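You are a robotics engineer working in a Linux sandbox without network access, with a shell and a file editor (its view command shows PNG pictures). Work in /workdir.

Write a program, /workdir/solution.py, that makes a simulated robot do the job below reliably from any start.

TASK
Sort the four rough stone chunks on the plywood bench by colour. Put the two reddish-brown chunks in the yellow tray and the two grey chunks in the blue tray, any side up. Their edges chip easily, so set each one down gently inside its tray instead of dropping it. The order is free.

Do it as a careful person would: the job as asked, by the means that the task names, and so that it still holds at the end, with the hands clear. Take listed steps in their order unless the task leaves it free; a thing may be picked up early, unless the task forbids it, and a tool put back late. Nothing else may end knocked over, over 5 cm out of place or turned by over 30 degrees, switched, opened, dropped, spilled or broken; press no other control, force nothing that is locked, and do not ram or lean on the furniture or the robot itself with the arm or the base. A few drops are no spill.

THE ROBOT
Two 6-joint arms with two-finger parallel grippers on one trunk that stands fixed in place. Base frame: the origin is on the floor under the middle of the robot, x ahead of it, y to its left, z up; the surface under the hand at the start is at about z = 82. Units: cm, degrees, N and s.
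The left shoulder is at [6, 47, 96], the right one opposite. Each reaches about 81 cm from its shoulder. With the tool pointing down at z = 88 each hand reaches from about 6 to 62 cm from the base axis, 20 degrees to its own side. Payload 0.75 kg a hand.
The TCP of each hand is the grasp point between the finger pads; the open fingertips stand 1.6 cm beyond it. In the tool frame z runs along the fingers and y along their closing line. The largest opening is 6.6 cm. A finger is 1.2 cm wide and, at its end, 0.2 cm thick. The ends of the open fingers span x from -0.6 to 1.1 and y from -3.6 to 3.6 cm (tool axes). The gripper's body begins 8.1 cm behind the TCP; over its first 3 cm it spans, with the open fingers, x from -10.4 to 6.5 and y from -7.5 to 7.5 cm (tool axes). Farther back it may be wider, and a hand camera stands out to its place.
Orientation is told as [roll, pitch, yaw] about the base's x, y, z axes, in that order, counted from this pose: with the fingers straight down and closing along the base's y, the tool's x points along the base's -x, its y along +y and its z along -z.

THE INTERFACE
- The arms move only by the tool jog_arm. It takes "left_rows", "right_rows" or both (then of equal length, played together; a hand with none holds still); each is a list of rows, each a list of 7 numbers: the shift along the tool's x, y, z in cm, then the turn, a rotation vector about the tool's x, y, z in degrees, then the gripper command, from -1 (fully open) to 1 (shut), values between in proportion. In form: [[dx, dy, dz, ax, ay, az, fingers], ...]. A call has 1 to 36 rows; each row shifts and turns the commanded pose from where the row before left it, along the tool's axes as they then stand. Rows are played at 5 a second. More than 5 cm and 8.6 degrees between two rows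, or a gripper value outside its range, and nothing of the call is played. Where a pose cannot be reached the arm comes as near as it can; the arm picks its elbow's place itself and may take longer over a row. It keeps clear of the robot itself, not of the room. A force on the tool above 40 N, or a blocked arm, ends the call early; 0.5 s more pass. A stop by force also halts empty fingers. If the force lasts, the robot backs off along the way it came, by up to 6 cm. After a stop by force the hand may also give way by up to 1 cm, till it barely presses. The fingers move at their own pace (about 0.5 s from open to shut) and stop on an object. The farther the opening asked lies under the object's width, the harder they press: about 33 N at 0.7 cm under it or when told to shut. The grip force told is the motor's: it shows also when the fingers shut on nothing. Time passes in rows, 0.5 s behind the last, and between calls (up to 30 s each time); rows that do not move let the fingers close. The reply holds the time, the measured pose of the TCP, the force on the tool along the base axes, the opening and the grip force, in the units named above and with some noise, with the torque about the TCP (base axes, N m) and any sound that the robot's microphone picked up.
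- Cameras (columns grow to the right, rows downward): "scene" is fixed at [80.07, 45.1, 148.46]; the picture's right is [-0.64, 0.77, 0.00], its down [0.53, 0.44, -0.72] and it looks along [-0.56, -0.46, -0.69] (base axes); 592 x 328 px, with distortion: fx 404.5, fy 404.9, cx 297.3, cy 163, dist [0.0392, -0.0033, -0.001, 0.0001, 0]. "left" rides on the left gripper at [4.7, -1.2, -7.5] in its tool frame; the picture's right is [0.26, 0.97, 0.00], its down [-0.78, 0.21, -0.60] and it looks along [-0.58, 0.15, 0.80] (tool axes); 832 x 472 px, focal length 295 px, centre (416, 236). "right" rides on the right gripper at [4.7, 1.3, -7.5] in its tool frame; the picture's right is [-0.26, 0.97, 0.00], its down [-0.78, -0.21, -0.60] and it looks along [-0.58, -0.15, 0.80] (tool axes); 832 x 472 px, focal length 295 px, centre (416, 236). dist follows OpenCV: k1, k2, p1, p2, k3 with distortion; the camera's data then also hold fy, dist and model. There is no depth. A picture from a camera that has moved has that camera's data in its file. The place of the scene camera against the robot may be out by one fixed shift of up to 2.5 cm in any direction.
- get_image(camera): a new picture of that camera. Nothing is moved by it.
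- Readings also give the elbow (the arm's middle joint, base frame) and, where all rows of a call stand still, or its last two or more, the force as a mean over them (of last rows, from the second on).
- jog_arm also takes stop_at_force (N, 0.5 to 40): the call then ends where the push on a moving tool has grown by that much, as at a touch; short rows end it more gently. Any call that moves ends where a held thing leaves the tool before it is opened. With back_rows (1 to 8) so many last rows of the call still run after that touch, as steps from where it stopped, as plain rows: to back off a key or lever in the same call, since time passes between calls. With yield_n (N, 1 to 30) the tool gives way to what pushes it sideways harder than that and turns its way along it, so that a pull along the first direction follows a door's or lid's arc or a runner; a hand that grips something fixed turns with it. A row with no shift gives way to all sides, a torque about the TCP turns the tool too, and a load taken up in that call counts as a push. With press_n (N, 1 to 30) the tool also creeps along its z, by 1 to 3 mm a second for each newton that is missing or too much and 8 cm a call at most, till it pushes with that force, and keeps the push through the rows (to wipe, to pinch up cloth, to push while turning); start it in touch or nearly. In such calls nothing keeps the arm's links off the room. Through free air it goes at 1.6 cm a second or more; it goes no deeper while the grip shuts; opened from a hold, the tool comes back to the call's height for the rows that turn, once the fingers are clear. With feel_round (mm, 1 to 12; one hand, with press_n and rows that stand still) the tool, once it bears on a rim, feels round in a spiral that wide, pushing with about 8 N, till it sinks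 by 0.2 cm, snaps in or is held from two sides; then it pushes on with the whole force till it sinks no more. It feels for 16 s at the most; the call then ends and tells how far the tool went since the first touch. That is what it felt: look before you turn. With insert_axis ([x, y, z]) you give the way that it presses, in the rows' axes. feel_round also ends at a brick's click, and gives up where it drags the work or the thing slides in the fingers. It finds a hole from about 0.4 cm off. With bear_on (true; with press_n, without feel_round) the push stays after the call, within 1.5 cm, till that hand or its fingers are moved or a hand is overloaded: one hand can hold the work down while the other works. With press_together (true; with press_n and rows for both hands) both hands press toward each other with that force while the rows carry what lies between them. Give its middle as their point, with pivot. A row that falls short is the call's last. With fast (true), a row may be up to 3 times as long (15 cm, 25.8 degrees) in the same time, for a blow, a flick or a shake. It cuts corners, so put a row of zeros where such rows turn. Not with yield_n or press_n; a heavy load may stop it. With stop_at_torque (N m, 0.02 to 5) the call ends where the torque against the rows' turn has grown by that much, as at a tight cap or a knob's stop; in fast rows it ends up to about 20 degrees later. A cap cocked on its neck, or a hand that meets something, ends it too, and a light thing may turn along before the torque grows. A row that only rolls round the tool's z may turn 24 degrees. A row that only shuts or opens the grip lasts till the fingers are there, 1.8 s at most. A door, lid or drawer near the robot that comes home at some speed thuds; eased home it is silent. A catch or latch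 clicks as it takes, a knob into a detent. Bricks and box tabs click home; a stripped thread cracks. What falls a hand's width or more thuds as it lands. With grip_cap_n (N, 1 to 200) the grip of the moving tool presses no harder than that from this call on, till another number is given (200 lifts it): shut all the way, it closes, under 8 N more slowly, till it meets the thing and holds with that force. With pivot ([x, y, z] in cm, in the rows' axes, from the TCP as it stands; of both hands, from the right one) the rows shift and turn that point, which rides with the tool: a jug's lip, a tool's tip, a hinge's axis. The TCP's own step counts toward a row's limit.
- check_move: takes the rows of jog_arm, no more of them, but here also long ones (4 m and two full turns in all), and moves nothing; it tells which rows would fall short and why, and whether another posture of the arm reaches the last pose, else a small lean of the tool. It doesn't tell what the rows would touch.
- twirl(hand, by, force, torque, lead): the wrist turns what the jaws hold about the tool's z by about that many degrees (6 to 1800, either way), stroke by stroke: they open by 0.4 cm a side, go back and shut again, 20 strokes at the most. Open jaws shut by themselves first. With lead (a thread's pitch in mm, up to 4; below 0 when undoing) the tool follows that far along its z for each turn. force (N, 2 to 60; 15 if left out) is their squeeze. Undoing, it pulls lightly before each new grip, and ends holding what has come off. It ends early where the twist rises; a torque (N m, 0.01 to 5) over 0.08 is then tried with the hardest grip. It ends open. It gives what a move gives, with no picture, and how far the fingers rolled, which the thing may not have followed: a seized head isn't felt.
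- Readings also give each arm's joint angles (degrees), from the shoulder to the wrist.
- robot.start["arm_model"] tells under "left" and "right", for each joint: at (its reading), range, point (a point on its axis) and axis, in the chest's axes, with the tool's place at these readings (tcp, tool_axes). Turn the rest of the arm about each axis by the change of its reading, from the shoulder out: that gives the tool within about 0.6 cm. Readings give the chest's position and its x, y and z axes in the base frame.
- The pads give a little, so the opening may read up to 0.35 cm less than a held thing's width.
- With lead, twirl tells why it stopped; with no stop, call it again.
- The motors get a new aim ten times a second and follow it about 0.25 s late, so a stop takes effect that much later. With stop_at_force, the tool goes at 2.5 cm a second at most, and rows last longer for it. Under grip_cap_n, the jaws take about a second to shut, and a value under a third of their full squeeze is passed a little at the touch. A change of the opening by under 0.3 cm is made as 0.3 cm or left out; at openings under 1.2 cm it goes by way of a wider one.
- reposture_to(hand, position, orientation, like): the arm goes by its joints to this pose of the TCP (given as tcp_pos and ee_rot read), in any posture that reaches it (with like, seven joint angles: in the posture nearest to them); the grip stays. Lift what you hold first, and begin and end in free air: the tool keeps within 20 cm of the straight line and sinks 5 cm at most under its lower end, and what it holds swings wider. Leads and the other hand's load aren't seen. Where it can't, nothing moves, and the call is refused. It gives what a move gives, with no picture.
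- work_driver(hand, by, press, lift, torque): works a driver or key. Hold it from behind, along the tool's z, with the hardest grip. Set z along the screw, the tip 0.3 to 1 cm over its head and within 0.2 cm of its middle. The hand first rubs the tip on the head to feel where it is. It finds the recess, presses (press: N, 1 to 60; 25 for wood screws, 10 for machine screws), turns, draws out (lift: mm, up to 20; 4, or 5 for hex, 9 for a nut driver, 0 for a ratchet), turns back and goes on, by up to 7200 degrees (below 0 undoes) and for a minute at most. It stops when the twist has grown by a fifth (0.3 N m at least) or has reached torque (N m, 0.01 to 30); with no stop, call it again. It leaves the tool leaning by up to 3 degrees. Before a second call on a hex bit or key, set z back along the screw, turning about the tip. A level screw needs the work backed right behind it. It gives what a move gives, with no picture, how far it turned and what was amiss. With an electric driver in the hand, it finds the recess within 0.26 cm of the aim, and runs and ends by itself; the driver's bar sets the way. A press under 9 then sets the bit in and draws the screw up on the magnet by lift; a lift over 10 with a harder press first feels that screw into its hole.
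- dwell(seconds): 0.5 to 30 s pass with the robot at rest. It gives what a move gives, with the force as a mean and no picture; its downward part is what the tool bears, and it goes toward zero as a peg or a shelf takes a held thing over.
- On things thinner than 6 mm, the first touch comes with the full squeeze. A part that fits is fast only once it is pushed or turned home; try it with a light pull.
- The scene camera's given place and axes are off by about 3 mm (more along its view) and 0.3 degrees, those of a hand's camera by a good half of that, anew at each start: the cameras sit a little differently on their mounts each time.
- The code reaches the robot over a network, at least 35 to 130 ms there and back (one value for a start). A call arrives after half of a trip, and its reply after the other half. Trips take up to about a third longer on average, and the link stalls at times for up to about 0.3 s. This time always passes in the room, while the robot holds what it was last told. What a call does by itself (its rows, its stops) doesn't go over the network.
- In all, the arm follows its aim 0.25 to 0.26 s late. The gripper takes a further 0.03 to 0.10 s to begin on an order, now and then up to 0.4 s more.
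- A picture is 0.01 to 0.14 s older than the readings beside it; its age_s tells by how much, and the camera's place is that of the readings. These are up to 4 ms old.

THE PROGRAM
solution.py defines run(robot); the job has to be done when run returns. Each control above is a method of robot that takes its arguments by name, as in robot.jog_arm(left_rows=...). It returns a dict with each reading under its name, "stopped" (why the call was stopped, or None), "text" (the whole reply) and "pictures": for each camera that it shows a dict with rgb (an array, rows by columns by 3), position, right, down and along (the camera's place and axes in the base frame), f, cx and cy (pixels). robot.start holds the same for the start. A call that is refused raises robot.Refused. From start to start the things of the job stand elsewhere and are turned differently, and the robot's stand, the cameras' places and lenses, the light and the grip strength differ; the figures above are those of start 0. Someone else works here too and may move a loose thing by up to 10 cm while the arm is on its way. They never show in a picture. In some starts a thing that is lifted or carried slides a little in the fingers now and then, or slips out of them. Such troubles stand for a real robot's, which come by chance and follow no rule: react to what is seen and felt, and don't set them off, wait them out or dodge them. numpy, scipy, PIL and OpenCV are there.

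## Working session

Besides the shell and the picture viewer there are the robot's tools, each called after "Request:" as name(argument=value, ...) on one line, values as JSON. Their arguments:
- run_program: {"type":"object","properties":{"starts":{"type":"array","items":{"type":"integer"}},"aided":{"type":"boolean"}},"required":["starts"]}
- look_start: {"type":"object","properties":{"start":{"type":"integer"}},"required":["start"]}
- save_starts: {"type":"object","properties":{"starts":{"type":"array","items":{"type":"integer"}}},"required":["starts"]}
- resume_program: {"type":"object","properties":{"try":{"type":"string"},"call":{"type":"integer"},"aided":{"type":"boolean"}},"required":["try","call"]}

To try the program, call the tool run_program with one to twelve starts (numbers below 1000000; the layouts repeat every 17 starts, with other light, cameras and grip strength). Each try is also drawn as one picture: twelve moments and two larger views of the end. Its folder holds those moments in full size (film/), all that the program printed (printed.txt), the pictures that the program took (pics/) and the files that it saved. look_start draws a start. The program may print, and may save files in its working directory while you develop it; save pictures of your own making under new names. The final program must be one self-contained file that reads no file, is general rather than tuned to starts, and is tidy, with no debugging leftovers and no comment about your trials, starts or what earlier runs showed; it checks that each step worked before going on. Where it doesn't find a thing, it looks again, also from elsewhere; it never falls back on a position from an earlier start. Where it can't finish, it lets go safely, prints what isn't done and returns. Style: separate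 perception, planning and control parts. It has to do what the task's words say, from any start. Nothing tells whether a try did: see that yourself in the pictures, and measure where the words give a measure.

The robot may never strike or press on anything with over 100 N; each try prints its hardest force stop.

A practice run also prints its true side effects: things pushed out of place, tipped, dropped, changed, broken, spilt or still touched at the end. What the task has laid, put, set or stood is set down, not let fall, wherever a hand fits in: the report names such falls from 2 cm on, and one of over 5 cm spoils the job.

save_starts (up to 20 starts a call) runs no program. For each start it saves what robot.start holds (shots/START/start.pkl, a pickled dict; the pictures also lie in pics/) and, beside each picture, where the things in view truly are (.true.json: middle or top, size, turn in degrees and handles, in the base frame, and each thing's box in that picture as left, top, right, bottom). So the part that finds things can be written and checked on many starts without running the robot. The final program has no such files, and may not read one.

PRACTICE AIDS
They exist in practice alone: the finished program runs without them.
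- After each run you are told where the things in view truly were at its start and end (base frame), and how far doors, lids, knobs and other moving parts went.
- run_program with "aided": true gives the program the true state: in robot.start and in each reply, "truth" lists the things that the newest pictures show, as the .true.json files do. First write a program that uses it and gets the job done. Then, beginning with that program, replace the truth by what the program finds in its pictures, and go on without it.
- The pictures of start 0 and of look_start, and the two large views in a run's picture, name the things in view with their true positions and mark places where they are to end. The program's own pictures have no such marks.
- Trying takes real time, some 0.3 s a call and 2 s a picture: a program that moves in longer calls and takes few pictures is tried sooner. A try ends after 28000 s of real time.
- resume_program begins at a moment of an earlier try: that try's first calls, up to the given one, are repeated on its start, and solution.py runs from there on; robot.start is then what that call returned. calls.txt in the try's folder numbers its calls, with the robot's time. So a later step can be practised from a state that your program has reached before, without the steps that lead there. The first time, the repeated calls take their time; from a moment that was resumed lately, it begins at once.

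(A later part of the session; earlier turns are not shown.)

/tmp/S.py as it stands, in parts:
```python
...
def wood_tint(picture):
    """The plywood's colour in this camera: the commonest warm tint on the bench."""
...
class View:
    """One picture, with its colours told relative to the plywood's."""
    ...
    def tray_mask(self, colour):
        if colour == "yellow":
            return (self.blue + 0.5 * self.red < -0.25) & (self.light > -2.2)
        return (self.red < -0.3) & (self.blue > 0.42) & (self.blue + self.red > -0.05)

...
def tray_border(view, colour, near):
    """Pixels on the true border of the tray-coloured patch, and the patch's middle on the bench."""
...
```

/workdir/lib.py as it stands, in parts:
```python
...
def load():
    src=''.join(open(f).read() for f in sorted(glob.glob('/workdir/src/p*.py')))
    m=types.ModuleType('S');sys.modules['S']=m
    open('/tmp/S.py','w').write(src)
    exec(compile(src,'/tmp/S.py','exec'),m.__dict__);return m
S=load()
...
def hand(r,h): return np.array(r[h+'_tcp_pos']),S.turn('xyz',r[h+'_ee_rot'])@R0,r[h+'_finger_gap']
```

```bash
cd /workdir && ls && ls src runs && cat src/p0_head.py src/p1_perc.py
```

```text
col.py
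explib.py
feat.py
fing.py
fitcam.py
lib.py
mont.py
pics
runs
shots
show.py
show2.py
solution.py
src
start0
t_scene.py
t_tray.py
runs:
002_start0
006_start0
007_start13

src:
p0_head.py
p1_perc.py
p2_tray.py
"""Sort the stone chunks by colour: reddish-brown to the yellow tray, grey to the blue tray.

Perception  finds chunks, trays and clutter in the scene and hand pictures.
Planning    chooses the arm, the grasp and the place where a chunk is set down.
Control     moves the arms, feels for touch and checks every step.

Lengths are in cm, angles in degrees, places in the base frame unless told otherwise.
"""
import itertools
from dataclasses import dataclass

import cv2
import numpy as np
from scipy.optimize import least_squares
from scipy.spatial import cKDTree
from scipy.spatial.transform import Rotation

TRAY_FOR = {"red": "yellow", "grey": "blue"}
CHUNKS_PER_TRAY = 2

BENCH_Z = 82.0
WORK_AREA = ((24.0, 68.0), (-58.0, 58.0))      # x and y ranges that are searched
CHUNK_HEIGHT = 3.1
CHUNK_RADIUS = 2.7
TRAY_SIZE = np.array([15.0, 11.0, 4.0])
TRAY_WALL = 0.4

MAX_GAP = 6.6
TIP_Z = 1.6                                    # fingertips beyond the TCP
PAD = np.array([0.2, 0.0, 0.0])                # middle of the pads, tool frame
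# Cuts through a finger from its tip up: tool z, x from, x to, and inner and outer
# face measured outward from half the gap.
FINGER = np.array([[1.6, -0.25, 0.85, 0.0, 0.2],
                   [-0.4, -1.0, 1.4, 0.15, 1.25],
                   [-2.7, -1.9, 2.0, 0.35, 2.4],
                   [-3.9, -2.3, 2.6, 0.45, 2.6],
                   [-5.2, -2.4, 2.6, 0.55, 2.7],
                   [-8.1, -1.9, 1.9, 0.8, 2.7]])


def turn(axis, degrees):
    return Rotation.from_euler(axis, degrees, degrees=True).as_matrix()


def direction(degrees):
    return np.array([np.cos(np.radians(degrees)), np.sin(np.radians(degrees))])


def finger_corners(gap, side):
    """Corners of one finger's cuts in the tool frame, [cut, corner, xyz]; side is +1 or -1."""
    return np.array([[[x, side * (gap / 2 + y), z] for x, y in
                      ((x0, inner), (x1, inner), (x1, outer), (x0, outer))]
                     for z, x0, x1, inner, outer in FINGER])


def along_polygon(corners, spacing):
    """Points no farther than spacing apart round a closed polygon."""
    return np.vstack([np.linspace(a, b, int(np.linalg.norm(b - a) / spacing) + 1, endpoint=False)
                      for a, b in zip(corners, np.roll(corners, -1, axis=0))])


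# ======================================================================= perception

@dataclass
class Chunk:
    colour: str
    centre: np.ndarray       # x, y
    outline: np.ndarray      # convex polygon seen from above
    pixel: np.ndarray        # its middle in the picture
    whole: bool              # not cut off by a finger or by the picture's edge
    score: float


@dataclass
class Tray:
    colour: str
    centre: np.ndarray       # x, y
    yaw: float               # of the long side

    def local(self, points):
        return (points - self.centre) @ turn("z", self.yaw)[:2, :2]

    def corners(self, inset=0.0):
        signs = np.array([[1, 1], [-1, 1], [-1, -1], [1, -1]])
        return self.centre + signs * (TRAY_SIZE[:2] / 2 - inset) @ turn("z", self.yaw)[:2, :2].T

    def depth_inside(self, points):
        """How far points lie inside the outer wall; below zero outside."""
        return np.min(TRAY_SIZE[:2] / 2 - np.abs(self.local(points)), axis=-1)


class Camera:
    """Where a picture was taken from, and its lens."""

    def __init__(self, position, axes, lens):
        self.position, self.axes, self.lens = position, axes, lens

    @classmethod
    def of(cls, picture):
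        axes = np.array([picture[key] for key in ("right", "down", "along")], float).T
        matrix = np.array([[picture["f"], 0, picture["cx"] - 0.5],
                           [0, picture.get("fy", picture["f"]), picture["cy"] - 0.5], [0, 0, 1]])
        distortion = np.array(picture.get("dist", np.zeros(5)), float)
        return cls(np.array(picture["position"], float), axes, (matrix, distortion))

    def moved(self, rotation, pivot, shift=0.0):
        position = pivot + rotation @ (self.position - pivot) + shift
        return Camera(position, rotation @ self.axes, self.lens)

    def project(self, points):
        matrix, (k1, k2, *_) = self.lens
        local = (points - self.position) @ self.axes
        flat = local[..., :2] / np.maximum(local[..., 2:], 0.2)
        r2 = np.minimum(np.sum(flat ** 2, axis=-1, keepdims=True), 2.0)
        return flat * (1 + k1 * r2 + k2 * r2 ** 2) * np.diag(matrix)[:2] + matrix[:2, 2]

    def on_plane(self, pixels, z):
        """The x, y where the sight lines through these pixels meet the height z."""
        flat = cv2.undistortPoints(np.asarray(pixels, float).reshape(-1, 1, 2), *self.lens)[:, 0]
        rays = np.c_[flat, np.ones(len(flat))] @ self.axes.T
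        reach = (z - self.position[2]) / np.minimum(rays[:, 2:], -0.02)
        return (self.position[:2] + reach * rays[:, :2]).reshape(np.shape(pixels))


def log_colour(rgb, blur):
    """Per pixel: log of red over green, log of blue over green, log of green."""
    red, green, blue = cv2.split(np.log(cv2.GaussianBlur(rgb.astype(np.float32), (0, 0), blur) + 4))
    return cv2.merge([red - green, blue - green, green])


def bench_grid(spacing):
    xs, ys = (np.arange(low, high, spacing) for low, high in WORK_AREA)
    return np.array(list(itertools.product(xs, ys, [BENCH_Z])))


def sample(image, pixels):
    """The image's values at those of the pixels that lie in it, and which these are."""
    column, row = np.round(pixels).astype(int).T
    inside = (column >= 0) & (column < image.shape[1]) & (row >= 0) & (row < image.shape[0])
    return image[row[inside], column[inside]], inside


def wood_tint(picture):
    """The plywood's colour in this camera: the commonest warm tint on the bench."""
    points = bench_grid(0.5)
    points = points[points[:, 0] > 36]
    colours, _ = sample(log_colour(picture["rgb"], 1.5), Camera.of(picture).project(points))
    colours = colours[colours[:, 2] > np.percentile(colours[:, 2], 90) - 0.7, :2]
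    colours = colours[(colours[:, 0] > 0.1) & (colours[:, 1] < -0.05) & (colours[:, 1] > -0.9)]
    tint = np.median(colours, axis=0)
    for _ in range(3):
        tint = np.median(colours[np.linalg.norm(colours - tint, axis=1) < 0.2], axis=0)
    return tint


def disc(radius):
    return cv2.getStructuringElement(cv2.MORPH_ELLIPSE, (2 * radius + 1, 2 * radius + 1))


def outer_contours(mask):
    contours, _ = cv2.findContours(mask.astype(np.uint8), cv2.RETR_CCOMP, cv2.CHAIN_APPROX_NONE)
    return [c[:, 0] for c in contours if cv2.contourArea(c, oriented=True) < -15]


def polygon_centre(polygon):
    moments = cv2.moments(polygon.astype(np.float32))
    return np.array([moments["m10"], moments["m01"]]) / moments["m00"]


class View:
    """One picture, with its colours told relative to the plywood's."""

    def __init__(self, picture, tint, hand=None):
        """hand is the TCP's place, its axes and the gap, if the camera rides on a hand."""
        self.camera = Camera.of(picture)
        self.pivot = hand[0] if hand else self.camera.position
        self.grain = 2 if hand else 1
        colour = log_colour(picture["rgb"], 0.7 * self.grain)
        self.red, self.blue = colour[..., 0] - tint[0], colour[..., 1] - tint[1]
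        self.woody = (np.abs(self.red + 0.4 * self.blue) < 0.09) & (np.abs(self.blue) < 0.3)
        self.light = colour[..., 2] - np.percentile(colour[..., 2], 85)
        self.hidden = np.zeros(self.red.shape, np.uint8)
        if hand:
            self._hide_fingers(*hand)
        self.unsure = cv2.dilate(self.hidden, disc(4))
        self.unsure[:3], self.unsure[-3:], self.unsure[:, :3], self.unsure[:, -3:] = 1, 1, 1, 1

    def _hide_fingers(self, tcp, axes, gap):
        for side in (1, -1):
            cuts = self.camera.project(tcp + finger_corners(gap, side) @ axes.T)
            for pair in zip(cuts, cuts[1:]):
                cv2.fillConvexPoly(self.hidden, cv2.convexHull(np.vstack(pair).astype(np.int32)), 1)
        fringe = cv2.dilate(self.hidden, disc(14)) > 0
        self.hidden = cv2.erode(self.hidden, disc(8)) | (fringe & (self.light < -1.3))

    def tray_mask(self, colour):
        if colour == "yellow":
            return (self.blue + 0.5 * self.red < -0.25) & (self.light > -2.2)
        return (self.red < -0.3) & (self.blue > 0.42) & (self.blue + self.red > -0.05)

    def chunk_likeness(self, colour):
        """A map that is near zero on wood and about 0.25 on a chunk of this colour."""
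        if colour == "red":
            likeness = self.red + 0.4 * np.minimum(self.blue, 0.15) - np.maximum(self.blue - 0.35, 0)
        else:
            likeness = 0.35 * self.blue - 0.7 * self.red
            likeness -= 3 * np.maximum(-0.29 - self.red, 0) + 3 * np.maximum(self.red + 0.03, 0) * (likeness > 0)
            likeness -= 0.5 * np.maximum(-1.5 - self.light, 0)
        return np.where(self.hidden > 0, 0, np.clip(likeness, -0.1, 0.45)).astype(np.float32)

    def chunks(self, camera=None):
        """Sharp-edged convex patches of a chunk's size and colour."""
        camera = camera or self.camera
        found = []
        for colour in TRAY_FOR:
            likeness = self.chunk_likeness(colour)
            for level in np.arange(0.06, 0.3, 0.025):
                mask = cv2.morphologyEx((likeness > level).astype(np.uint8), cv2.MORPH_OPEN, disc(self.grain))
                for contour in outer_contours(mask):
                    found.append(self._as_chunk(colour, contour, likeness, camera))
        kept = []
        for chunk in sorted(filter(None, found), key=lambda c: -c.score):
            if all(np.linalg.norm(chunk.centre - other.centre) > 2.5 for other in kept):
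                kept.append(chunk)
        return kept

    def _as_chunk(self, colour, contour, likeness, camera):
        z = BENCH_Z + CHUNK_HEIGHT / 2
        hull = cv2.convexHull(contour)[:, 0]
        outline = camera.on_plane(hull, z)
        centre = polygon_centre(outline)
        if not all(low < value < high for value, (low, high) in zip(centre, WORK_AREA)):
            return None
        # An oblique view stretches the outline along the line of sight.
        sight = (centre - camera.position[:2]) / (camera.position[2] - z)
        stretch = np.sqrt(1 + 0.4 * sight @ sight)
        outline = outline - np.outer((outline - centre) @ sight, sight) * (1 - 1 / stretch) / (sight @ sight + 1e-9)
        area = cv2.contourArea(outline.astype(np.float32))
        solidity = cv2.contourArea(contour) / cv2.contourArea(hull)
        short, long = sorted(cv2.minAreaRect(outline.astype(np.float32))[1])
        whole = self.unsure[contour[:, 1], contour[:, 0]].mean() < 0.04
        if not (5 < area < 26 and solidity > 0.8 and short > 1.8 and long < 7.2):
            return None
        middle = polygon_centre(hull)
        outward = (contour - middle) / np.linalg.norm(contour - middle, axis=1, keepdims=True).clip(1)
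        step = 1.5 * self.grain * outward
        inner, outer = (cv2.remap(likeness, (contour + s)[None].astype(np.float32), None, cv2.INTER_LINEAR)[0]
                        for s in (-step, step))
        edge = np.mean(np.clip(inner - outer, -0.1, 0.2))
        chunk = Chunk(colour, centre, outline, camera.project(np.append(centre, z)), whole, edge * solidity ** 4)
        body = np.vstack([middle + k * (contour - middle) for k in (0.2, 0.45, 0.7)])
        chunk.dbg = dict(area=area, sol=solidity, short=short, long=long, edge=edge,
                         col=[np.median(sample(m, body)[0]) for m in (self.red, self.blue, self.light)],
                         sd=[np.std(sample(m, body)[0]) for m in (self.red, self.blue, self.light)],
                         ring=np.mean(sample(self.woody, middle + 1.35 * (contour - middle))[0]))
        return chunk
```

```bash
cd /workdir && cat src/p2_tray.py lib.py t_tray.py t_scene.py explib.py mont.py && cat solution.py
```

```text
def distance_outside(polygon, points):
    """Signed distance of points from a convex polygon; below zero inside."""
    edges = np.roll(polygon, -1, axis=0) - polygon
    normals = edges[:, ::-1] * [1, -1] / np.linalg.norm(edges, axis=1, keepdims=True).clip(1e-9)
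    normals *= np.sign(np.sum((polygon - polygon.mean(axis=0)) * normals, axis=1, keepdims=True))
    return np.max(points @ normals.T - np.sum(polygon * normals, axis=1), axis=-1)


def convex_hull(points):
    return points[cv2.convexHull(points.astype(np.float32), returnPoints=False)[:, 0]]


def lean(angles):
    """The rotation by a rotation vector in degrees; z may be left out."""
    return Rotation.from_rotvec(np.append(angles, 0.0)[:3], degrees=True).as_matrix()


def tray_border(view, colour, near):
    """Pixels on the true border of the tray-coloured patch, and the patch's middle on the bench."""
    mask = cv2.morphologyEx((view.tray_mask(colour) & (view.hidden == 0)).astype(np.uint8),
                            cv2.MORPH_OPEN, disc(view.grain))
    patches = []
    for contour in outer_contours(mask):
        outline = view.camera.on_plane(contour, BENCH_Z + TRAY_SIZE[2] / 2)
        area = cv2.contourArea(outline.astype(np.float32))
        if area > 3:
            middle = polygon_centre(outline)
            if in_work_area(middle) and (near is None or np.linalg.norm(middle - near) < 20):
                patches.append((area, middle, contour))
    if not patches:
        return None
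    area, middle, _ = max(patches, key=lambda patch: patch[0])
    if area < 40:
        return None
    border = np.vstack([contour for _, other, contour in patches if np.linalg.norm(other - middle) < 11])
    border = border[distance_outside(convex_hull(border).astype(float), border) > -2.0 * view.grain]
    outward = border - border.mean(axis=0)
    beyond = border + 3 * view.grain * outward / np.linalg.norm(outward, axis=1, keepdims=True).clip(1)
    light, inside = sample(view.light, beyond)
    border = border[inside][light > -2.0]
    border = border[view.unsure[border[:, 1], border[:, 0]] == 0]
    return (border[::len(border) // 250 + 1], middle) if len(border) > 30 else None


@dataclass
class TrayFit:
    tray: Tray
    camera: Camera           # as it must really stand to see the tray so
    tilt: np.ndarray         # its turn about x and y from where it was read
    agreement: float         # share of the border that lies on the fitted box
    doubt: float             # how loosely the border alone fixes the tray's place


def fit_tray(view, colour, expected=None, tilt=(0.0, 0.0), tilt_doubt=3.5):
    """Fit the tray's box to its silhouette, together with the camera's real tilt and height."""
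    seen = tray_border(view, colour, expected and expected.centre)
    if seen is None:
        return None
    border, middle = seen
    rim = BENCH_Z + TRAY_SIZE[2]
    height = view.camera.position[2] - rim
    pixel = height / view.camera.lens[0][0, 0]

    def unpack(v):
        return Tray(colour, v[:2], v[2]), view.camera.moved(lean(v[3:5]), view.pivot, np.array([0, 0, v[5]]))

    def misfit(v):
        tray, camera = unpack(v)
        nadir, above = camera.position[:2], camera.position[2] - rim
        foot = nadir + (tray.corners() - nadir) * above / (above + TRAY_SIZE[2])
        points = camera.on_plane(border, rim)
        slant = 1 + np.sum((points - nadir) ** 2, axis=1) / height ** 2
        return distance_outside(convex_hull(np.vstack([tray.corners(), foot])), points) / pixel / np.sqrt(slant)

    def residuals(v, start):
        off = misfit(v) / 1.5
        robust = np.sign(off) * np.sqrt(np.log1p(off ** 2))
        return np.r_[robust * np.sqrt(60 / len(off)), (v[3:5] - tilt) / tilt_doubt, v[5] / 0.6, (v[:2] - start[:2]) / 5]

    starts = [np.r_[middle, yaw, tilt, 0] for yaw in range(0, 180, 30)]
    if expected:
        starts.append(np.r_[expected.centre, expected.yaw, tilt, 0])
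    best = min((least_squares(residuals, start, args=(start,), x_scale=[1, 1, 6, 3, 3, 1], diff_step=1e-4,
                              max_nfev=40, ftol=1e-4) for start in starts), key=lambda fit: fit.cost)
    spread = np.linalg.inv(best.jac.T @ best.jac + 1e-6 * np.eye(6))[:2, :2]
    return TrayFit(*unpack(best.x), best.x[3:5], np.mean(np.abs(misfit(best.x)) < 2.5),
                   np.sqrt(np.linalg.eigvalsh(spread)[-1]))


def in_work_area(point):
    return all(low < value < high for value, (low, high) in zip(point, WORK_AREA))
import glob,types,sys,numpy as np
np.set_printoptions(precision=2,suppress=True,linewidth=220)
def load():
    src=''.join(open(f).read() for f in sorted(glob.glob('/workdir/src/p*.py')))
    m=types.ModuleType('S');sys.modules['S']=m
    open('/tmp/S.py','w').write(src)
    exec(compile(src,'/tmp/S.py','exec'),m.__dict__);return m
S=load()
R0=np.diag([-1.,1.,-1.])
def hand(r,h): return np.array(r[h+'_tcp_pos']),S.turn('xyz',r[h+'_ee_rot'])@R0,r[h+'_finger_gap']
from lib import *
import pickle,json,cv2,time,sys
for i in range(0,int(sys.argv[1])):
    s=pickle.load(open(f'shots/{i}/start.pkl','rb'))
    th=sorted([t for t in json.load(open(f'shots/{i}/pics/000_scene.true.json'))['things'] if t['name']=='parts tray'],key=lambda t:-t['centre'][1])
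    o=str(i)
    for cam,cols in [('scene',(0,1)),('left',(0,)),('right',(1,))]:
        p=s['pictures'][cam];v=S.View(p,S.wood_tint(p),None if cam=='scene' else hand(s,cam))
        for k in cols:
            t=th[k];t0=time.time()
            f=S.fit_tray(v,['yellow','blue'][k],tilt_doubt=.3 if cam=='scene' else 3.5)
            if f is None: o+=' | None';continue
            o+=f" | {f.tray.centre-t['centre'][:2]} {(f.tray.yaw-t['yaw']+90)%180-90:.0f} a{f.agreement:.2f} d{f.doubt:.1f}"+('' if cam=='scene' else f" {f.tilt}")
    print(o,f'{time.time()-t0:.1f}')
from lib import *
import pickle,json,cv2,time
T=[];F=[];miss=0;t0=time.time()
for i in range(77):
    s=pickle.load(open(f'shots/{i}/start.pkl','rb'));p=s['pictures']['scene']
    th=[t for t in json.load(open(f'shots/{i}/pics/000_scene.true.json'))['things'] if t['name']=='rock sample']
    v=S.View(p,S.wood_tint(p));cs=v.chunks();hit=0
    for c in cs:
        d=c.dbg;row=[i,c.colour=='red',*c.centre,c.score,d['area'],d['sol'],d['short'],d['long'],*d['col'],*d['sd'],d['ring']]
        ok=any(t['box'][0]<c.pixel[0]<t['box'][2] and t['box'][1]<c.pixel[1]<t['box'][3] for t in th)
        (T if ok else F).append(row);hit+=ok
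    if hit!=4: print('start',i,'hits',hit)
print(time.time()-t0)
T=np.array(T);F=np.array(F);np.set_printoptions(precision=3)
print('i red x y score area sol short long r b l sdr sdb sdl ring')
for k in (0,1):
    print(np.percentile(T[T[:,1]==k],[0,2,50,98,100],axis=0))
    f=F[F[:,1]==k];print(len(f));print(f[np.argsort(-f[:,4])][:22])
pickle.dump((T,F),open('/tmp/TF.pkl','wb'))
import numpy as np, pickle, time
from scipy.spatial.transform import Rotation as Ro
np.set_printoptions(precision=2,suppress=True,linewidth=200)
R0=np.diag([-1.,1.,-1.])
LOG=[]
def rot(e): return Ro.from_euler('xyz',e,degrees=True).as_matrix()@R0
class A:
    def __init__(s,robot,h):
        s.r=robot;s.h=h;s.last=robot.start;s.g=-1;s.cp,s.cR=s.pose()
    def pose(s): return np.array(s.last[s.h+'_tcp_pos']),rot(s.last[s.h+'_ee_rot'])
    def note(s,tag,r):
        s.last=r;p,R=s.pose()
        print(s.h,tag,'t',r['time_s'],'cmd',s.cp,'err',p-s.cp,'rot',Ro.from_matrix(R@s.cR.T).as_rotvec(degrees=True),'F',r[s.h+'_ft_force'],'gap',r[s.h+'_finger_gap'],r['stopped'] or '')
    def go(s,p,R=None,step=3,g=None,hold=0,tag='',**kw):
        p=np.array(p,float);R=s.cR if R is None else R
        if g is not None: s.g=g
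        rv=Ro.from_matrix(s.cR.T@R).as_rotvec(degrees=True)
        n=int(max(1,np.ceil(np.linalg.norm(p-s.cp)/step),np.ceil(np.linalg.norm(rv)/8)))
        rows=[];Rk=s.cR
        for i in range(n):
            rows.append([*(Rk.T@(p-s.cp)/n),*(rv/n),s.g]);Rk=Rk@Ro.from_rotvec(rv/n,degrees=True).as_matrix()
        rows+=[[0]*6+[s.g]]*hold
        r=s.r.jog_arm(**{s.h+'_rows':[[float(v) for v in x] for x in rows]},**kw)
        s.cp,s.cR=p,R
        s.note(tag,r)
        if r['stopped'] or 'press_n' in kw: s.cp,s.cR=s.pose()
        return r
    def dwell(s,t): s.note('dwell',s.r.dwell(seconds=t))
    def pic(s,tag,cam=None):
        cam=cam or s.h
        r=s.r.get_image(camera=cam);LOG.append(dict(tag=tag,h=s.h,pic=r['pictures'][cam],truth=r.get('truth'),last={k:v for k,v in s.last.items() if k!='pictures'}));return r
import sys,glob,cv2,numpy as np,os
def mont(files,out,cols=3,w=620):
    ims=[]
    for f in files:
        im=cv2.imread(f) if isinstance(f,str) else f
        im=cv2.resize(im,(w,int(w*472/832)),interpolation=cv2.INTER_AREA)
        if isinstance(f,str): cv2.putText(im,os.path.basename(f),(4,16),0,.5,(255,255,255),1)
        ims.append(im)
    while len(ims)%cols: ims.append(ims[0]*0)
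    cv2.imwrite(out,np.vstack([np.hstack(ims[i:i+cols]) for i in range(0,len(ims),cols)]))
if __name__=='__main__': mont(sys.argv[2:],sys.argv[1])
import numpy as np, pickle, time
from scipy.spatial.transform import Rotation as Ro
np.set_printoptions(precision=2,suppress=True,linewidth=200)
R0=np.diag([-1.,1.,-1.])
LOG=[]
def rot(e): return Ro.from_euler('xyz',e,degrees=True).as_matrix()@R0
class A:
    def __init__(s,robot,h):
        s.r=robot;s.h=h;s.last=robot.start;s.g=-1;s.cp,s.cR=s.pose()
    def pose(s): return np.array(s.last[s.h+'_tcp_pos']),rot(s.last[s.h+'_ee_rot'])
    def note(s,tag,r):
        s.last=r;p,R=s.pose()
        print(s.h,tag,'t',r['time_s'],'cmd',s.cp,'err',p-s.cp,'rot',Ro.from_matrix(R@s.cR.T).as_rotvec(degrees=True),'F',r[s.h+'_ft_force'],'gap',r[s.h+'_finger_gap'],r['stopped'] or '')
    def go(s,p,R=None,step=3,g=None,hold=0,tag='',**kw):
        p=np.array(p,float);R=s.cR if R is None else R
        if g is not None: s.g=g
        rv=Ro.from_matrix(s.cR.T@R).as_rotvec(degrees=True)
        n=int(max(1,np.ceil(np.linalg.norm(p-s.cp)/step),np.ceil(np.linalg.norm(rv)/8)))
        rows=[];Rk=s.cR
        for i in range(n):
            rows.append([*(Rk.T@(p-s.cp)/n),*(rv/n),s.g]);Rk=Rk@Ro.from_rotvec(rv/n,degrees=True).as_matrix()
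        rows+=[[0]*6+[s.g]]*hold
        r=s.r.jog_arm(**{s.h+'_rows':[[float(v) for v in x] for x in rows]},**kw)
        s.cp,s.cR=p,R
        s.note(tag,r)
        if r['stopped'] or 'press_n' in kw: s.cp,s.cR=s.pose()
        return r
    def dwell(s,t): s.note('dwell',s.r.dwell(seconds=t))
    def pic(s,tag,cam=None):
        cam=cam or s.h
        r=s.r.get_image(camera=cam);LOG.append(dict(tag=tag,h=s.h,pic=r['pictures'][cam],truth=r.get('truth'),last={k:v for k,v in s.last.items() if k!='pictures'}));return r
def run(robot):
    L=A(robot,'left');Rr=A(robot,'right')
    L.go([42,55,100],rot([0,0,0]));L.go([42,58,92],rot([0,15,90]))
    Rr.go([40,-38,100.],rot([0,0,0]));Rr.go([42,-42,94.],rot([0,15,-90]))
    for g in [-1,-.7,-.3,0.1,.5,1]:
        for a in (L,Rr):
            a.go(a.cp,g=g,hold=2);a.pic(f'gap')
    L.go([42,58,104],rot([0,0,0]),g=-1)
    Rr.go([42,-42,104],rot([0,0,0]),g=-1)
    Rr.go([48,-2,104],rot([0,-45,0]));Rr.pic('side','scene')
    Rr.go([48,-2,104],rot([0,0,0]));Rr.pic('side','scene')
    Rr.go([44,-4,104],rot([0,0,90]));Rr.pic('side','scene')
    Rr.go([44,-4,104],rot([0,-45,0])@Ro.from_euler('z',-90,degrees=True).as_matrix());Rr.pic('side','scene')
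    pickle.dump(LOG,open('log.pkl','wb'))
```

```bash
cd /workdir && cat > v_tray.py <<'EOF'
from lib import *
import pickle,json,cv2,sys
from mont import mont
ims=[]
for i in map(int,sys.argv[1:]):
    s=pickle.load(open(f'shots/{i}/start.pkl','rb'))
    for cam in ('scene','right'):
        p=s['pictures'][cam];v=S.View(p,S.wood_tint(p),None if cam=='scene' else hand(s,cam))
        im=p['rgb'][...,::-1].copy()
        b=S.tray_border(v,'blue',None)
        m=v.tray_mask('blue')
        if b is None: 
            ims+=[im,im];continue
        c=b[0].mean(0).astype(int);r=70 if cam=='scene' else 150
        im2=im.copy();im2[m]=(im2[m]*.5+[0,100,0]).astype(np.uint8)
        for q in b[0]: im2[q[1],q[0]]=(0,0,255)
        for a in (im,im2):
            a=cv2.copyMakeBorder(a,r,r,r,r,0)[c[1]:c[1]+2*r,c[0]:c[0]+2*r]
            ims.append(cv2.resize(a,(380,380),interpolation=cv2.INTER_NEAREST))
ims=[cv2.resize(a,(380,380)) for a in ims]
cv2.imwrite('/tmp/o.png',np.vstack([np.hstack(ims[i:i+4]) for i in range(0,len(ims),4)]))
EOF
python v_tray.py 0 1 3 && python t_tray.py 8
```

```text
0 | [ 1.36 -0.23] 2 a0.92 d0.4 | [-0.62 -3.28] -1 a0.88 d0.5 | [0.78 0.18] 3 a0.98 d0.6 [-1.29 -0.84] | [ 1.39 -0.58] -4 a0.97 d0.3 [ 2.03 -1.07] 0.1
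1 | [-1.78 -0.2 ] 0 a1.00 d0.5 | [-2.64 -2.82] 0 a0.89 d0.7 | [0.31 0.1 ] 2 a1.00 d0.6 [ 1.65 -1.73] | [ 1.17 -0.47] 0 a0.84 d0.6 [-2.55 -0.63] 0.1
2 | [ 0.7  -1.45] -0 a0.73 d0.6 | [ 4.09 -5.38] -2 a0.94 d0.8 | [-0.45 -0.04] -4 a1.00 d0.5 [ 3.57 -1.71] | [-1.01 -3.19] 1 a0.94 d0.5 [-6.8   1.17] 0.1
3 | [-0.66 -0.41] 1 a0.90 d0.7 | [-3.48 -2.41] -3 a0.86 d0.9 | [0.03 1.17] 0 a0.99 d0.4 [ 2.41 -0.26] | [ 1.29 -0.35] 1 a0.99 d0.2 [-1.3 -5.3] 0.1
4 | [0.29 1.57] 0 a0.86 d0.5 | [-2.36 -3.01] 0 a0.99 d0.6 | [-0.88  0.26] 4 a1.00 d0.3 [ 2.   -0.15] | [ 3.26 -1.3 ] 2 a0.99 d0.6 [-1.55 -0.95] 0.1
5 | [-0.77 -1.05] -0 a0.95 d0.7 | [-3.23 -2.88] 6 a0.67 d1.1 | [1.13 0.59] -1 a1.00 d0.3 [0.87 1.43] | [ 0.13 -1.01] -1 a1.00 d0.5 [-0.14 -0.16] 0.1
6 | [1.84 0.57] -0 a0.77 d0.6 | [-0.33  1.18] -8 a0.58 d0.6 | [ 1.09 -0.02] -2 a1.00 d0.7 [ 0.39 -0.18] | [ 0.43 -1.32] -1 a0.83 d0.5 [-4.63 -3.1 ] 0.1
7 | [ 1.24 -1.03] -1 a0.62 d1.4 | [-0.41  0.59] -11 a0.53 d0.8 | [-0.27  0.74] 1 a1.00 d0.6 [ 1.43 -3.9 ] | [-0.17 -1.09] -1 a1.00 d0.4 [-3.94 -0.12] 0.1
```

View /tmp/o.png

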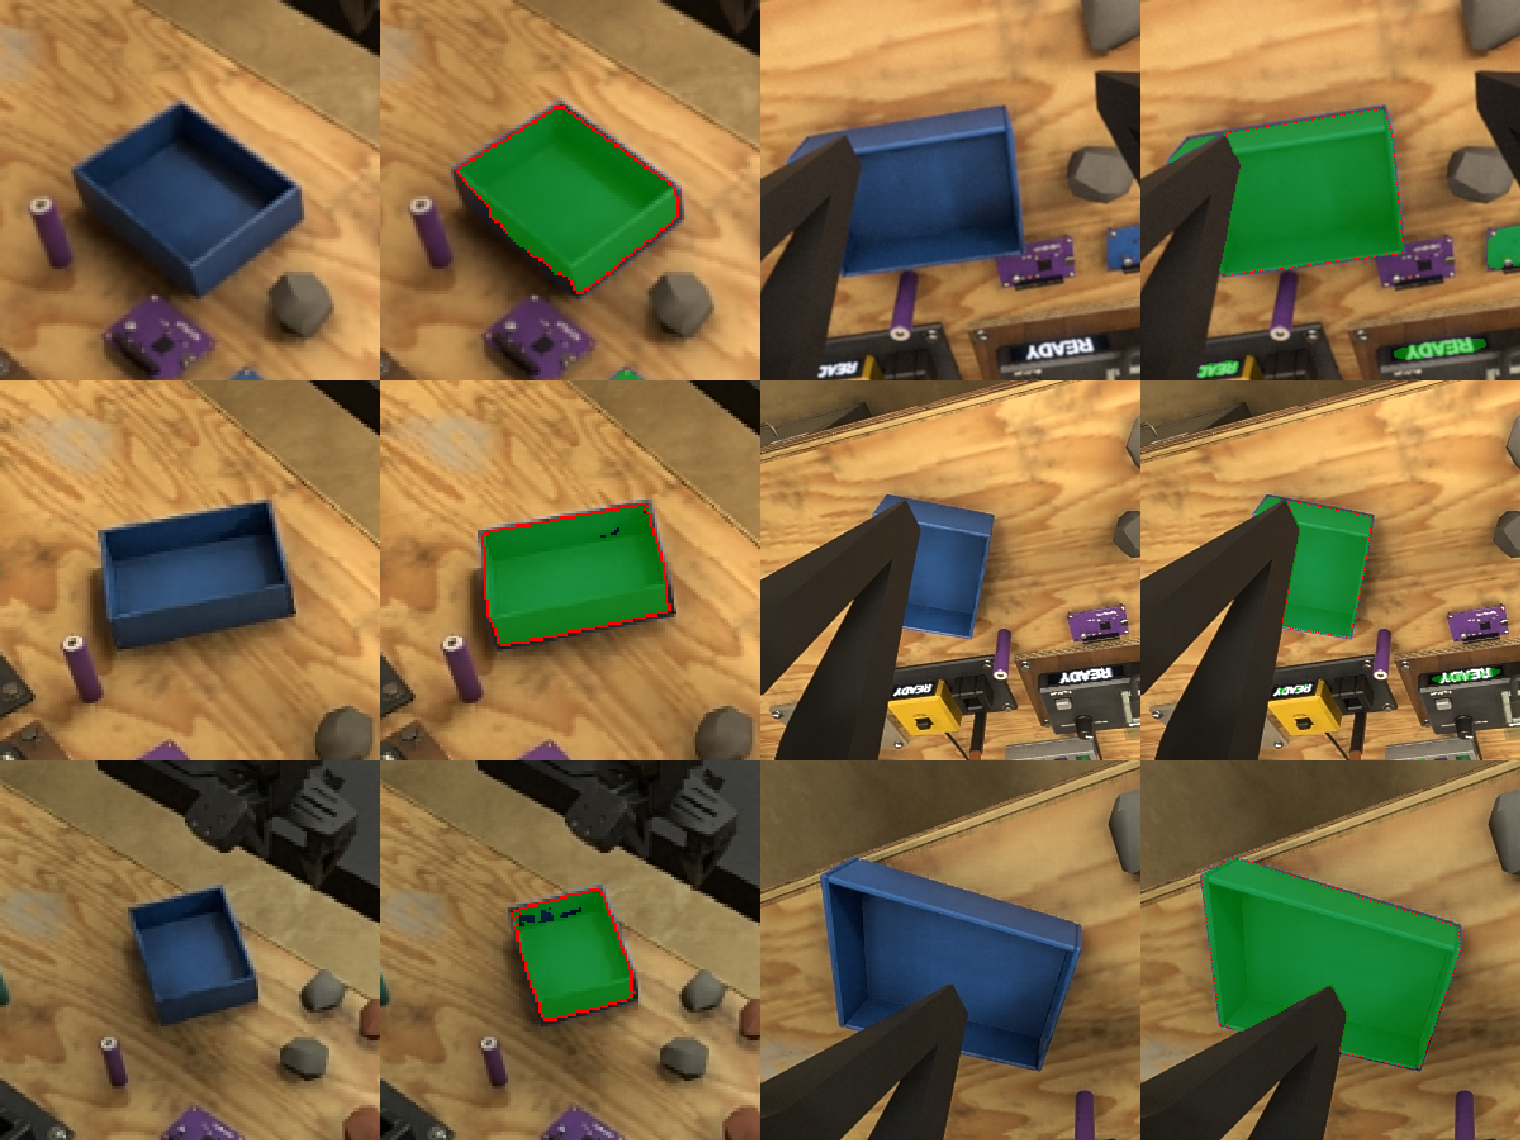

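```bash
cd /workdir && python - <<'EOF'
from lib import *
import pickle,json,cv2
for i in (0,3,6,7):
    s=pickle.load(open(f'shots/{i}/start.pkl','rb'));p=s['pictures']['scene'];v=S.View(p,S.wood_tint(p))
    b=S.tray_border(v,'blue',None);c=b[0].mean(0).astype(int)
    print(i,S.wood_tint(p))
    for m in (v.red,v.blue,v.light): print(np.round(m[c[1]+8,c[0]-42:c[0]-10]*100).astype(int))
    for m in (v.red,v.blue,v.light): print(np.round(m[c[1]+8:c[1]+40,c[0]-8]*100).astype(int))
EOF
```

```text
0 [ 0.3  -0.55]
[ 12  10  10  10  11   8   2  -6 -15 -20 -24 -28 -31 -35 -36 -40 -47 -53 -56 -58 -62 -68 -71 -72 -71 -71 -72 -72 -72 -71 -71 -71]
[-9 -6 -3 -3  0  9 24 40 51 61 69 72 74 74 75 78 82 85 86 87 90 93 94 95 96 96 95 95 94 94 93 93]
[-118 -125 -135 -149 -165 -174 -178 -178 -176 -175 -175 -170 -166 -162 -159 -156 -147 -126 -102  -89  -91  -99 -101 -101 -100  -99  -98  -97  -96  -94  -92  -92]
[-70 -69 -70 -71 -71 -71 -72 -73 -74 -74 -73 -72 -67 -63 -59 -52 -43 -37 -35 -34 -34 -30 -23 -13   1  15  18  15  13  12  10   9]
[ 94  95  95  95  94  94  94  94  95  95  95  94  91  89  88  85  82  78  76  75  75  73  66  54  34   8 -15 -22 -24 -17  -3  13]
[ -91  -91  -92  -92  -92  -92  -93  -94  -96  -99 -101  -98  -95 -102 -122 -146 -159 -161 -163 -171 -179 -184 -187 -193 -208 -218 -209 -194 -181 -167 -149 -134]
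3 [ 0.23 -0.48]
[ -1  -1  -1  -1   0   1   2   2   3   5   4   4   4   3   2   2   2   3   3   3   3   2   2   2  -6 -26 -47 -60 -64 -65 -66 -66]
[-3 -3 -3 -4 -4 -4 -4 -4 -5 -6 -5 -3 -2  0  0  0 -1 -3 -4 -4 -4 -5 -4  2 20 49 70 80 85 87 87 87]
[ -31  -32  -33  -35  -37  -41  -44  -45  -50  -53  -53  -53  -53  -53  -54  -57  -64  -72  -80  -93 -105 -114 -124 -136 -143 -138 -120 -106  -98  -95  -93  -92]
[-67 -67 -66 -65 -64 -64 -63 -61 -58 -56 -55 -50 -49 -49 -49 -49 -46 -39 -24 -11  -5  -1   1   2   4   5   2   0   0   2   5   5]
[88 88 87 86 85 84 84 84 83 82 81 75 71 70 71 72 72 64 47 25 10  1 -2 -3 -5 -7 -3  1  0 -1 -3 -5]
[ -89  -91  -94  -97  -99 -103 -106 -109 -111 -124 -144 -149 -148 -150 -152 -156 -160 -161 -153 -126 -104  -95  -91  -90  -92  -94  -85  -75  -71  -73  -77  -76]
6 [ 0.22 -0.34]
[ -3  -6 -10 -11 -12 -14 -17 -17 -18 -21 -28 -36 -38 -39 -39 -36 -34 -33 -34 -35 -35 -35 -34 -34 -34 -36 -37 -37 -37 -36 -35 -35]
[15 18 21 24 24 24 27 32 39 48 54 57 60 61 63 63 61 59 59 58 58 58 58 59 58 58 58 58 59 61 61 60]
[-115 -130 -137 -138 -137 -138 -136 -136 -137 -137 -126 -107  -89  -73  -63  -58  -51  -47  -46  -46  -45  -45  -46  -45  -42  -40  -40  -39  -39  -40  -41  -41]
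[-36 -37 -36 -35 -35 -34 -35 -34 -33 -34 -35 -35 -35 -35 -36 -37 -37 -36 -31 -26 -21 -14 -13 -11  -9  -6  -4   1   4   4   7   9]
[ 61  60  59  58  59  59  59  59  59  59  58  60  62  62  62  62  61  59  53  43  37  34  32  28  23  12   1  -6 -11 -12  -8  -5]
[ -40  -42  -41  -42  -45  -48  -50  -51  -52  -55  -58  -60  -62  -62  -61  -63  -75 -101 -136 -156 -159 -157 -155 -159 -165 -166 -152 -137 -128 -121 -114 -110]
7 [ 0.27 -0.43]
[  0   0   0   0   0   0   1   1   1   2   2   3   3   2  -1  -3  -5  -9 -15 -19 -20 -22 -25 -29 -34 -39 -42 -41 -38 -37 -35 -34]
[ 6  6  5  6  7  7  7  7  6  5  5  4  3  3  6  8 12 19 28 34 37 39 42 46 54 60 63 62 60 59 57 57]
[ -35  -37  -42  -47  -48  -50  -53  -55  -59  -64  -70  -77  -84  -91  -98 -114 -138 -156 -162 -159 -154 -151 -150 -146 -140 -126 -102  -75  -57  -47  -45  -45]
[-34 -34 -34 -35 -35 -35 -35 -37 -38 -34 -26 -22 -22 -19 -13  -5   2   4   6   7   7   6   4   3   2   2   2   3   2   3   3   3]
[58 58 58 58 59 59 59 60 60 54 47 43 41 37 30 18  9  5  1 -2 -5 -5 -4 -2  0 -1 -1 -1  0 -1 -2 -1]
[ -44  -45  -46  -47  -48  -47  -52  -83 -121 -144 -151 -152 -154 -156 -159 -154 -134 -108  -95  -87  -82  -76  -69  -62  -56  -53  -51  -47  -41  -39  -39  -35]
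```

```bash
cd /workdir && python - <<'EOF'
from lib import *
import pickle,json,cv2
rows={}
for i in range(77):
    s=pickle.load(open(f'shots/{i}/start.pkl','rb'))
    for cam in ('scene','left','right'):
        p=s['pictures'][cam];v=S.View(p,S.wood_tint(p),None if cam=='scene' else hand(s,cam))
        th=json.load(open(f'shots/{i}/pics/000_{cam}.true.json'))['things']
        for t in th:
            if t['name']!='parts tray': continue
            l,tp,r,b=map(int,t['box']);cx,cy=(l+r)//2,(tp+b)//2;w,h=(r-l)//5,(b-tp)//5
            sl=(slice(max(cy-h,0),cy+h),slice(max(cx-w,0),cx+w))
            ok=v.unsure[sl]==0
            if ok.sum()<50 or ok.mean()<.8: continue
            rows.setdefault((cam=='scene',t['centre'][1]>5),[]).append([i]+[np.median(m[sl][ok]) for m in (v.red,v.blue,v.light)])
for k,r in rows.items():
    r=np.array(r);print(k,len(r));print(np.percentile(r[:,1:],[0,3,10,50,90,97,100],axis=0).T)
    if not k[1]: print(r[np.argsort(r[:,2]-r[:,1])][:5])
    else: print(r[np.argsort(-r[:,2]-.5*r[:,1])][:5])
EOF
```

```text
Traceback (most recent call last):
  File "<stdin>", line 11, in <module>
KeyError: 'box'
```

```bash
cd /workdir && python - <<'EOF'
from lib import *
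import pickle,json,cv2
rows={}
for i in range(77):
    s=pickle.load(open(f'shots/{i}/start.pkl','rb'))
    for cam in ('scene','left','right'):
        p=s['pictures'][cam];v=S.View(p,S.wood_tint(p),None if cam=='scene' else hand(s,cam))
        th=json.load(open(f'shots/{i}/pics/000_{cam}.true.json'))['things']
        for t in th:
            if t['name']!='parts tray' or 'box' not in t: continue
            l,tp,r,b=map(int,t['box']);cx,cy=(l+r)//2,(tp+b)//2;w,h=(r-l)//5,(b-tp)//5
            sl=(slice(max(cy-h,0),cy+h),slice(max(cx-w,0),cx+w))
            ok=v.unsure[sl]==0
            if ok.sum()<50 or ok.mean()<.8: continue
            rows.setdefault((cam=='scene',t['centre'][1]>5),[]).append([i]+[np.median(m[sl][ok]) for m in (v.red,v.blue,v.light)])
for k,r in rows.items():
    r=np.array(r);print(k,len(r));print(np.percentile(r[:,1:],[0,3,10,50,90,97,100],axis=0).T)
    if not k[1]: print(r[np.argsort(r[:,2]-r[:,1])][:5])
    else: print(r[np.argsort(-r[:,2]-.5*r[:,1])][:5])
EOF
```

```text
(True, True) 77
[[-0.08 -0.07 -0.06 -0.01  0.05  0.07  0.15]
 [-1.47 -1.35 -1.11 -0.45 -0.14 -0.11 -0.08]
 [-0.93 -0.45 -0.31  0.01  0.18  0.24  0.26]]
[[27.   -0.04 -0.08 -0.08]
 [ 9.   -0.06 -0.09  0.09]
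 [ 8.   -0.06 -0.11  0.13]
 [74.   -0.06 -0.12  0.01]
 [ 0.   -0.07 -0.12  0.17]]
(True, False) 77
[[-0.89 -0.86 -0.78 -0.63 -0.36 -0.34 -0.32]
 [ 0.55  0.59  0.61  0.87  0.95  1.01  1.03]
 [-1.26 -1.1  -1.   -0.69 -0.39 -0.27 -0.2 ]]
[[73.   -0.32  0.55 -0.25]
 [22.   -0.32  0.55 -0.32]
 [65.   -0.33  0.6  -0.31]
 [ 6.   -0.35  0.59 -0.39]
 [18.   -0.34  0.6  -0.32]]
(False, True) 91
[[-0.04 -0.03 -0.02 -0.    0.1   0.18  0.19]
 [-1.52 -1.45 -1.38 -1.19 -0.97 -0.84 -0.72]
 [-0.97 -0.87 -0.53 -0.01  0.13  0.17  0.25]]
[[13.    0.15 -0.72 -0.95]
 [68.   -0.04 -0.81  0.16]
 [17.   -0.02 -0.83  0.1 ]
 [34.   -0.02 -0.85  0.15]
 [ 0.   -0.04 -0.85  0.13]]
(False, False) 99
[[-0.86 -0.85 -0.83 -0.78 -0.51 -0.35 -0.03]
 [ 0.2   0.71  0.84  0.97  0.99  1.    1.01]
 [-1.15 -1.08 -0.97 -0.75 -0.54 -0.48 -0.45]]
[[63.   -0.03  0.2  -0.6 ]
 [25.   -0.2   0.51 -1.02]
 [19.   -0.26  0.63 -1.13]
 [65.   -0.35  0.72 -1.13]
 [62.   -0.46  0.79 -0.95]]
```

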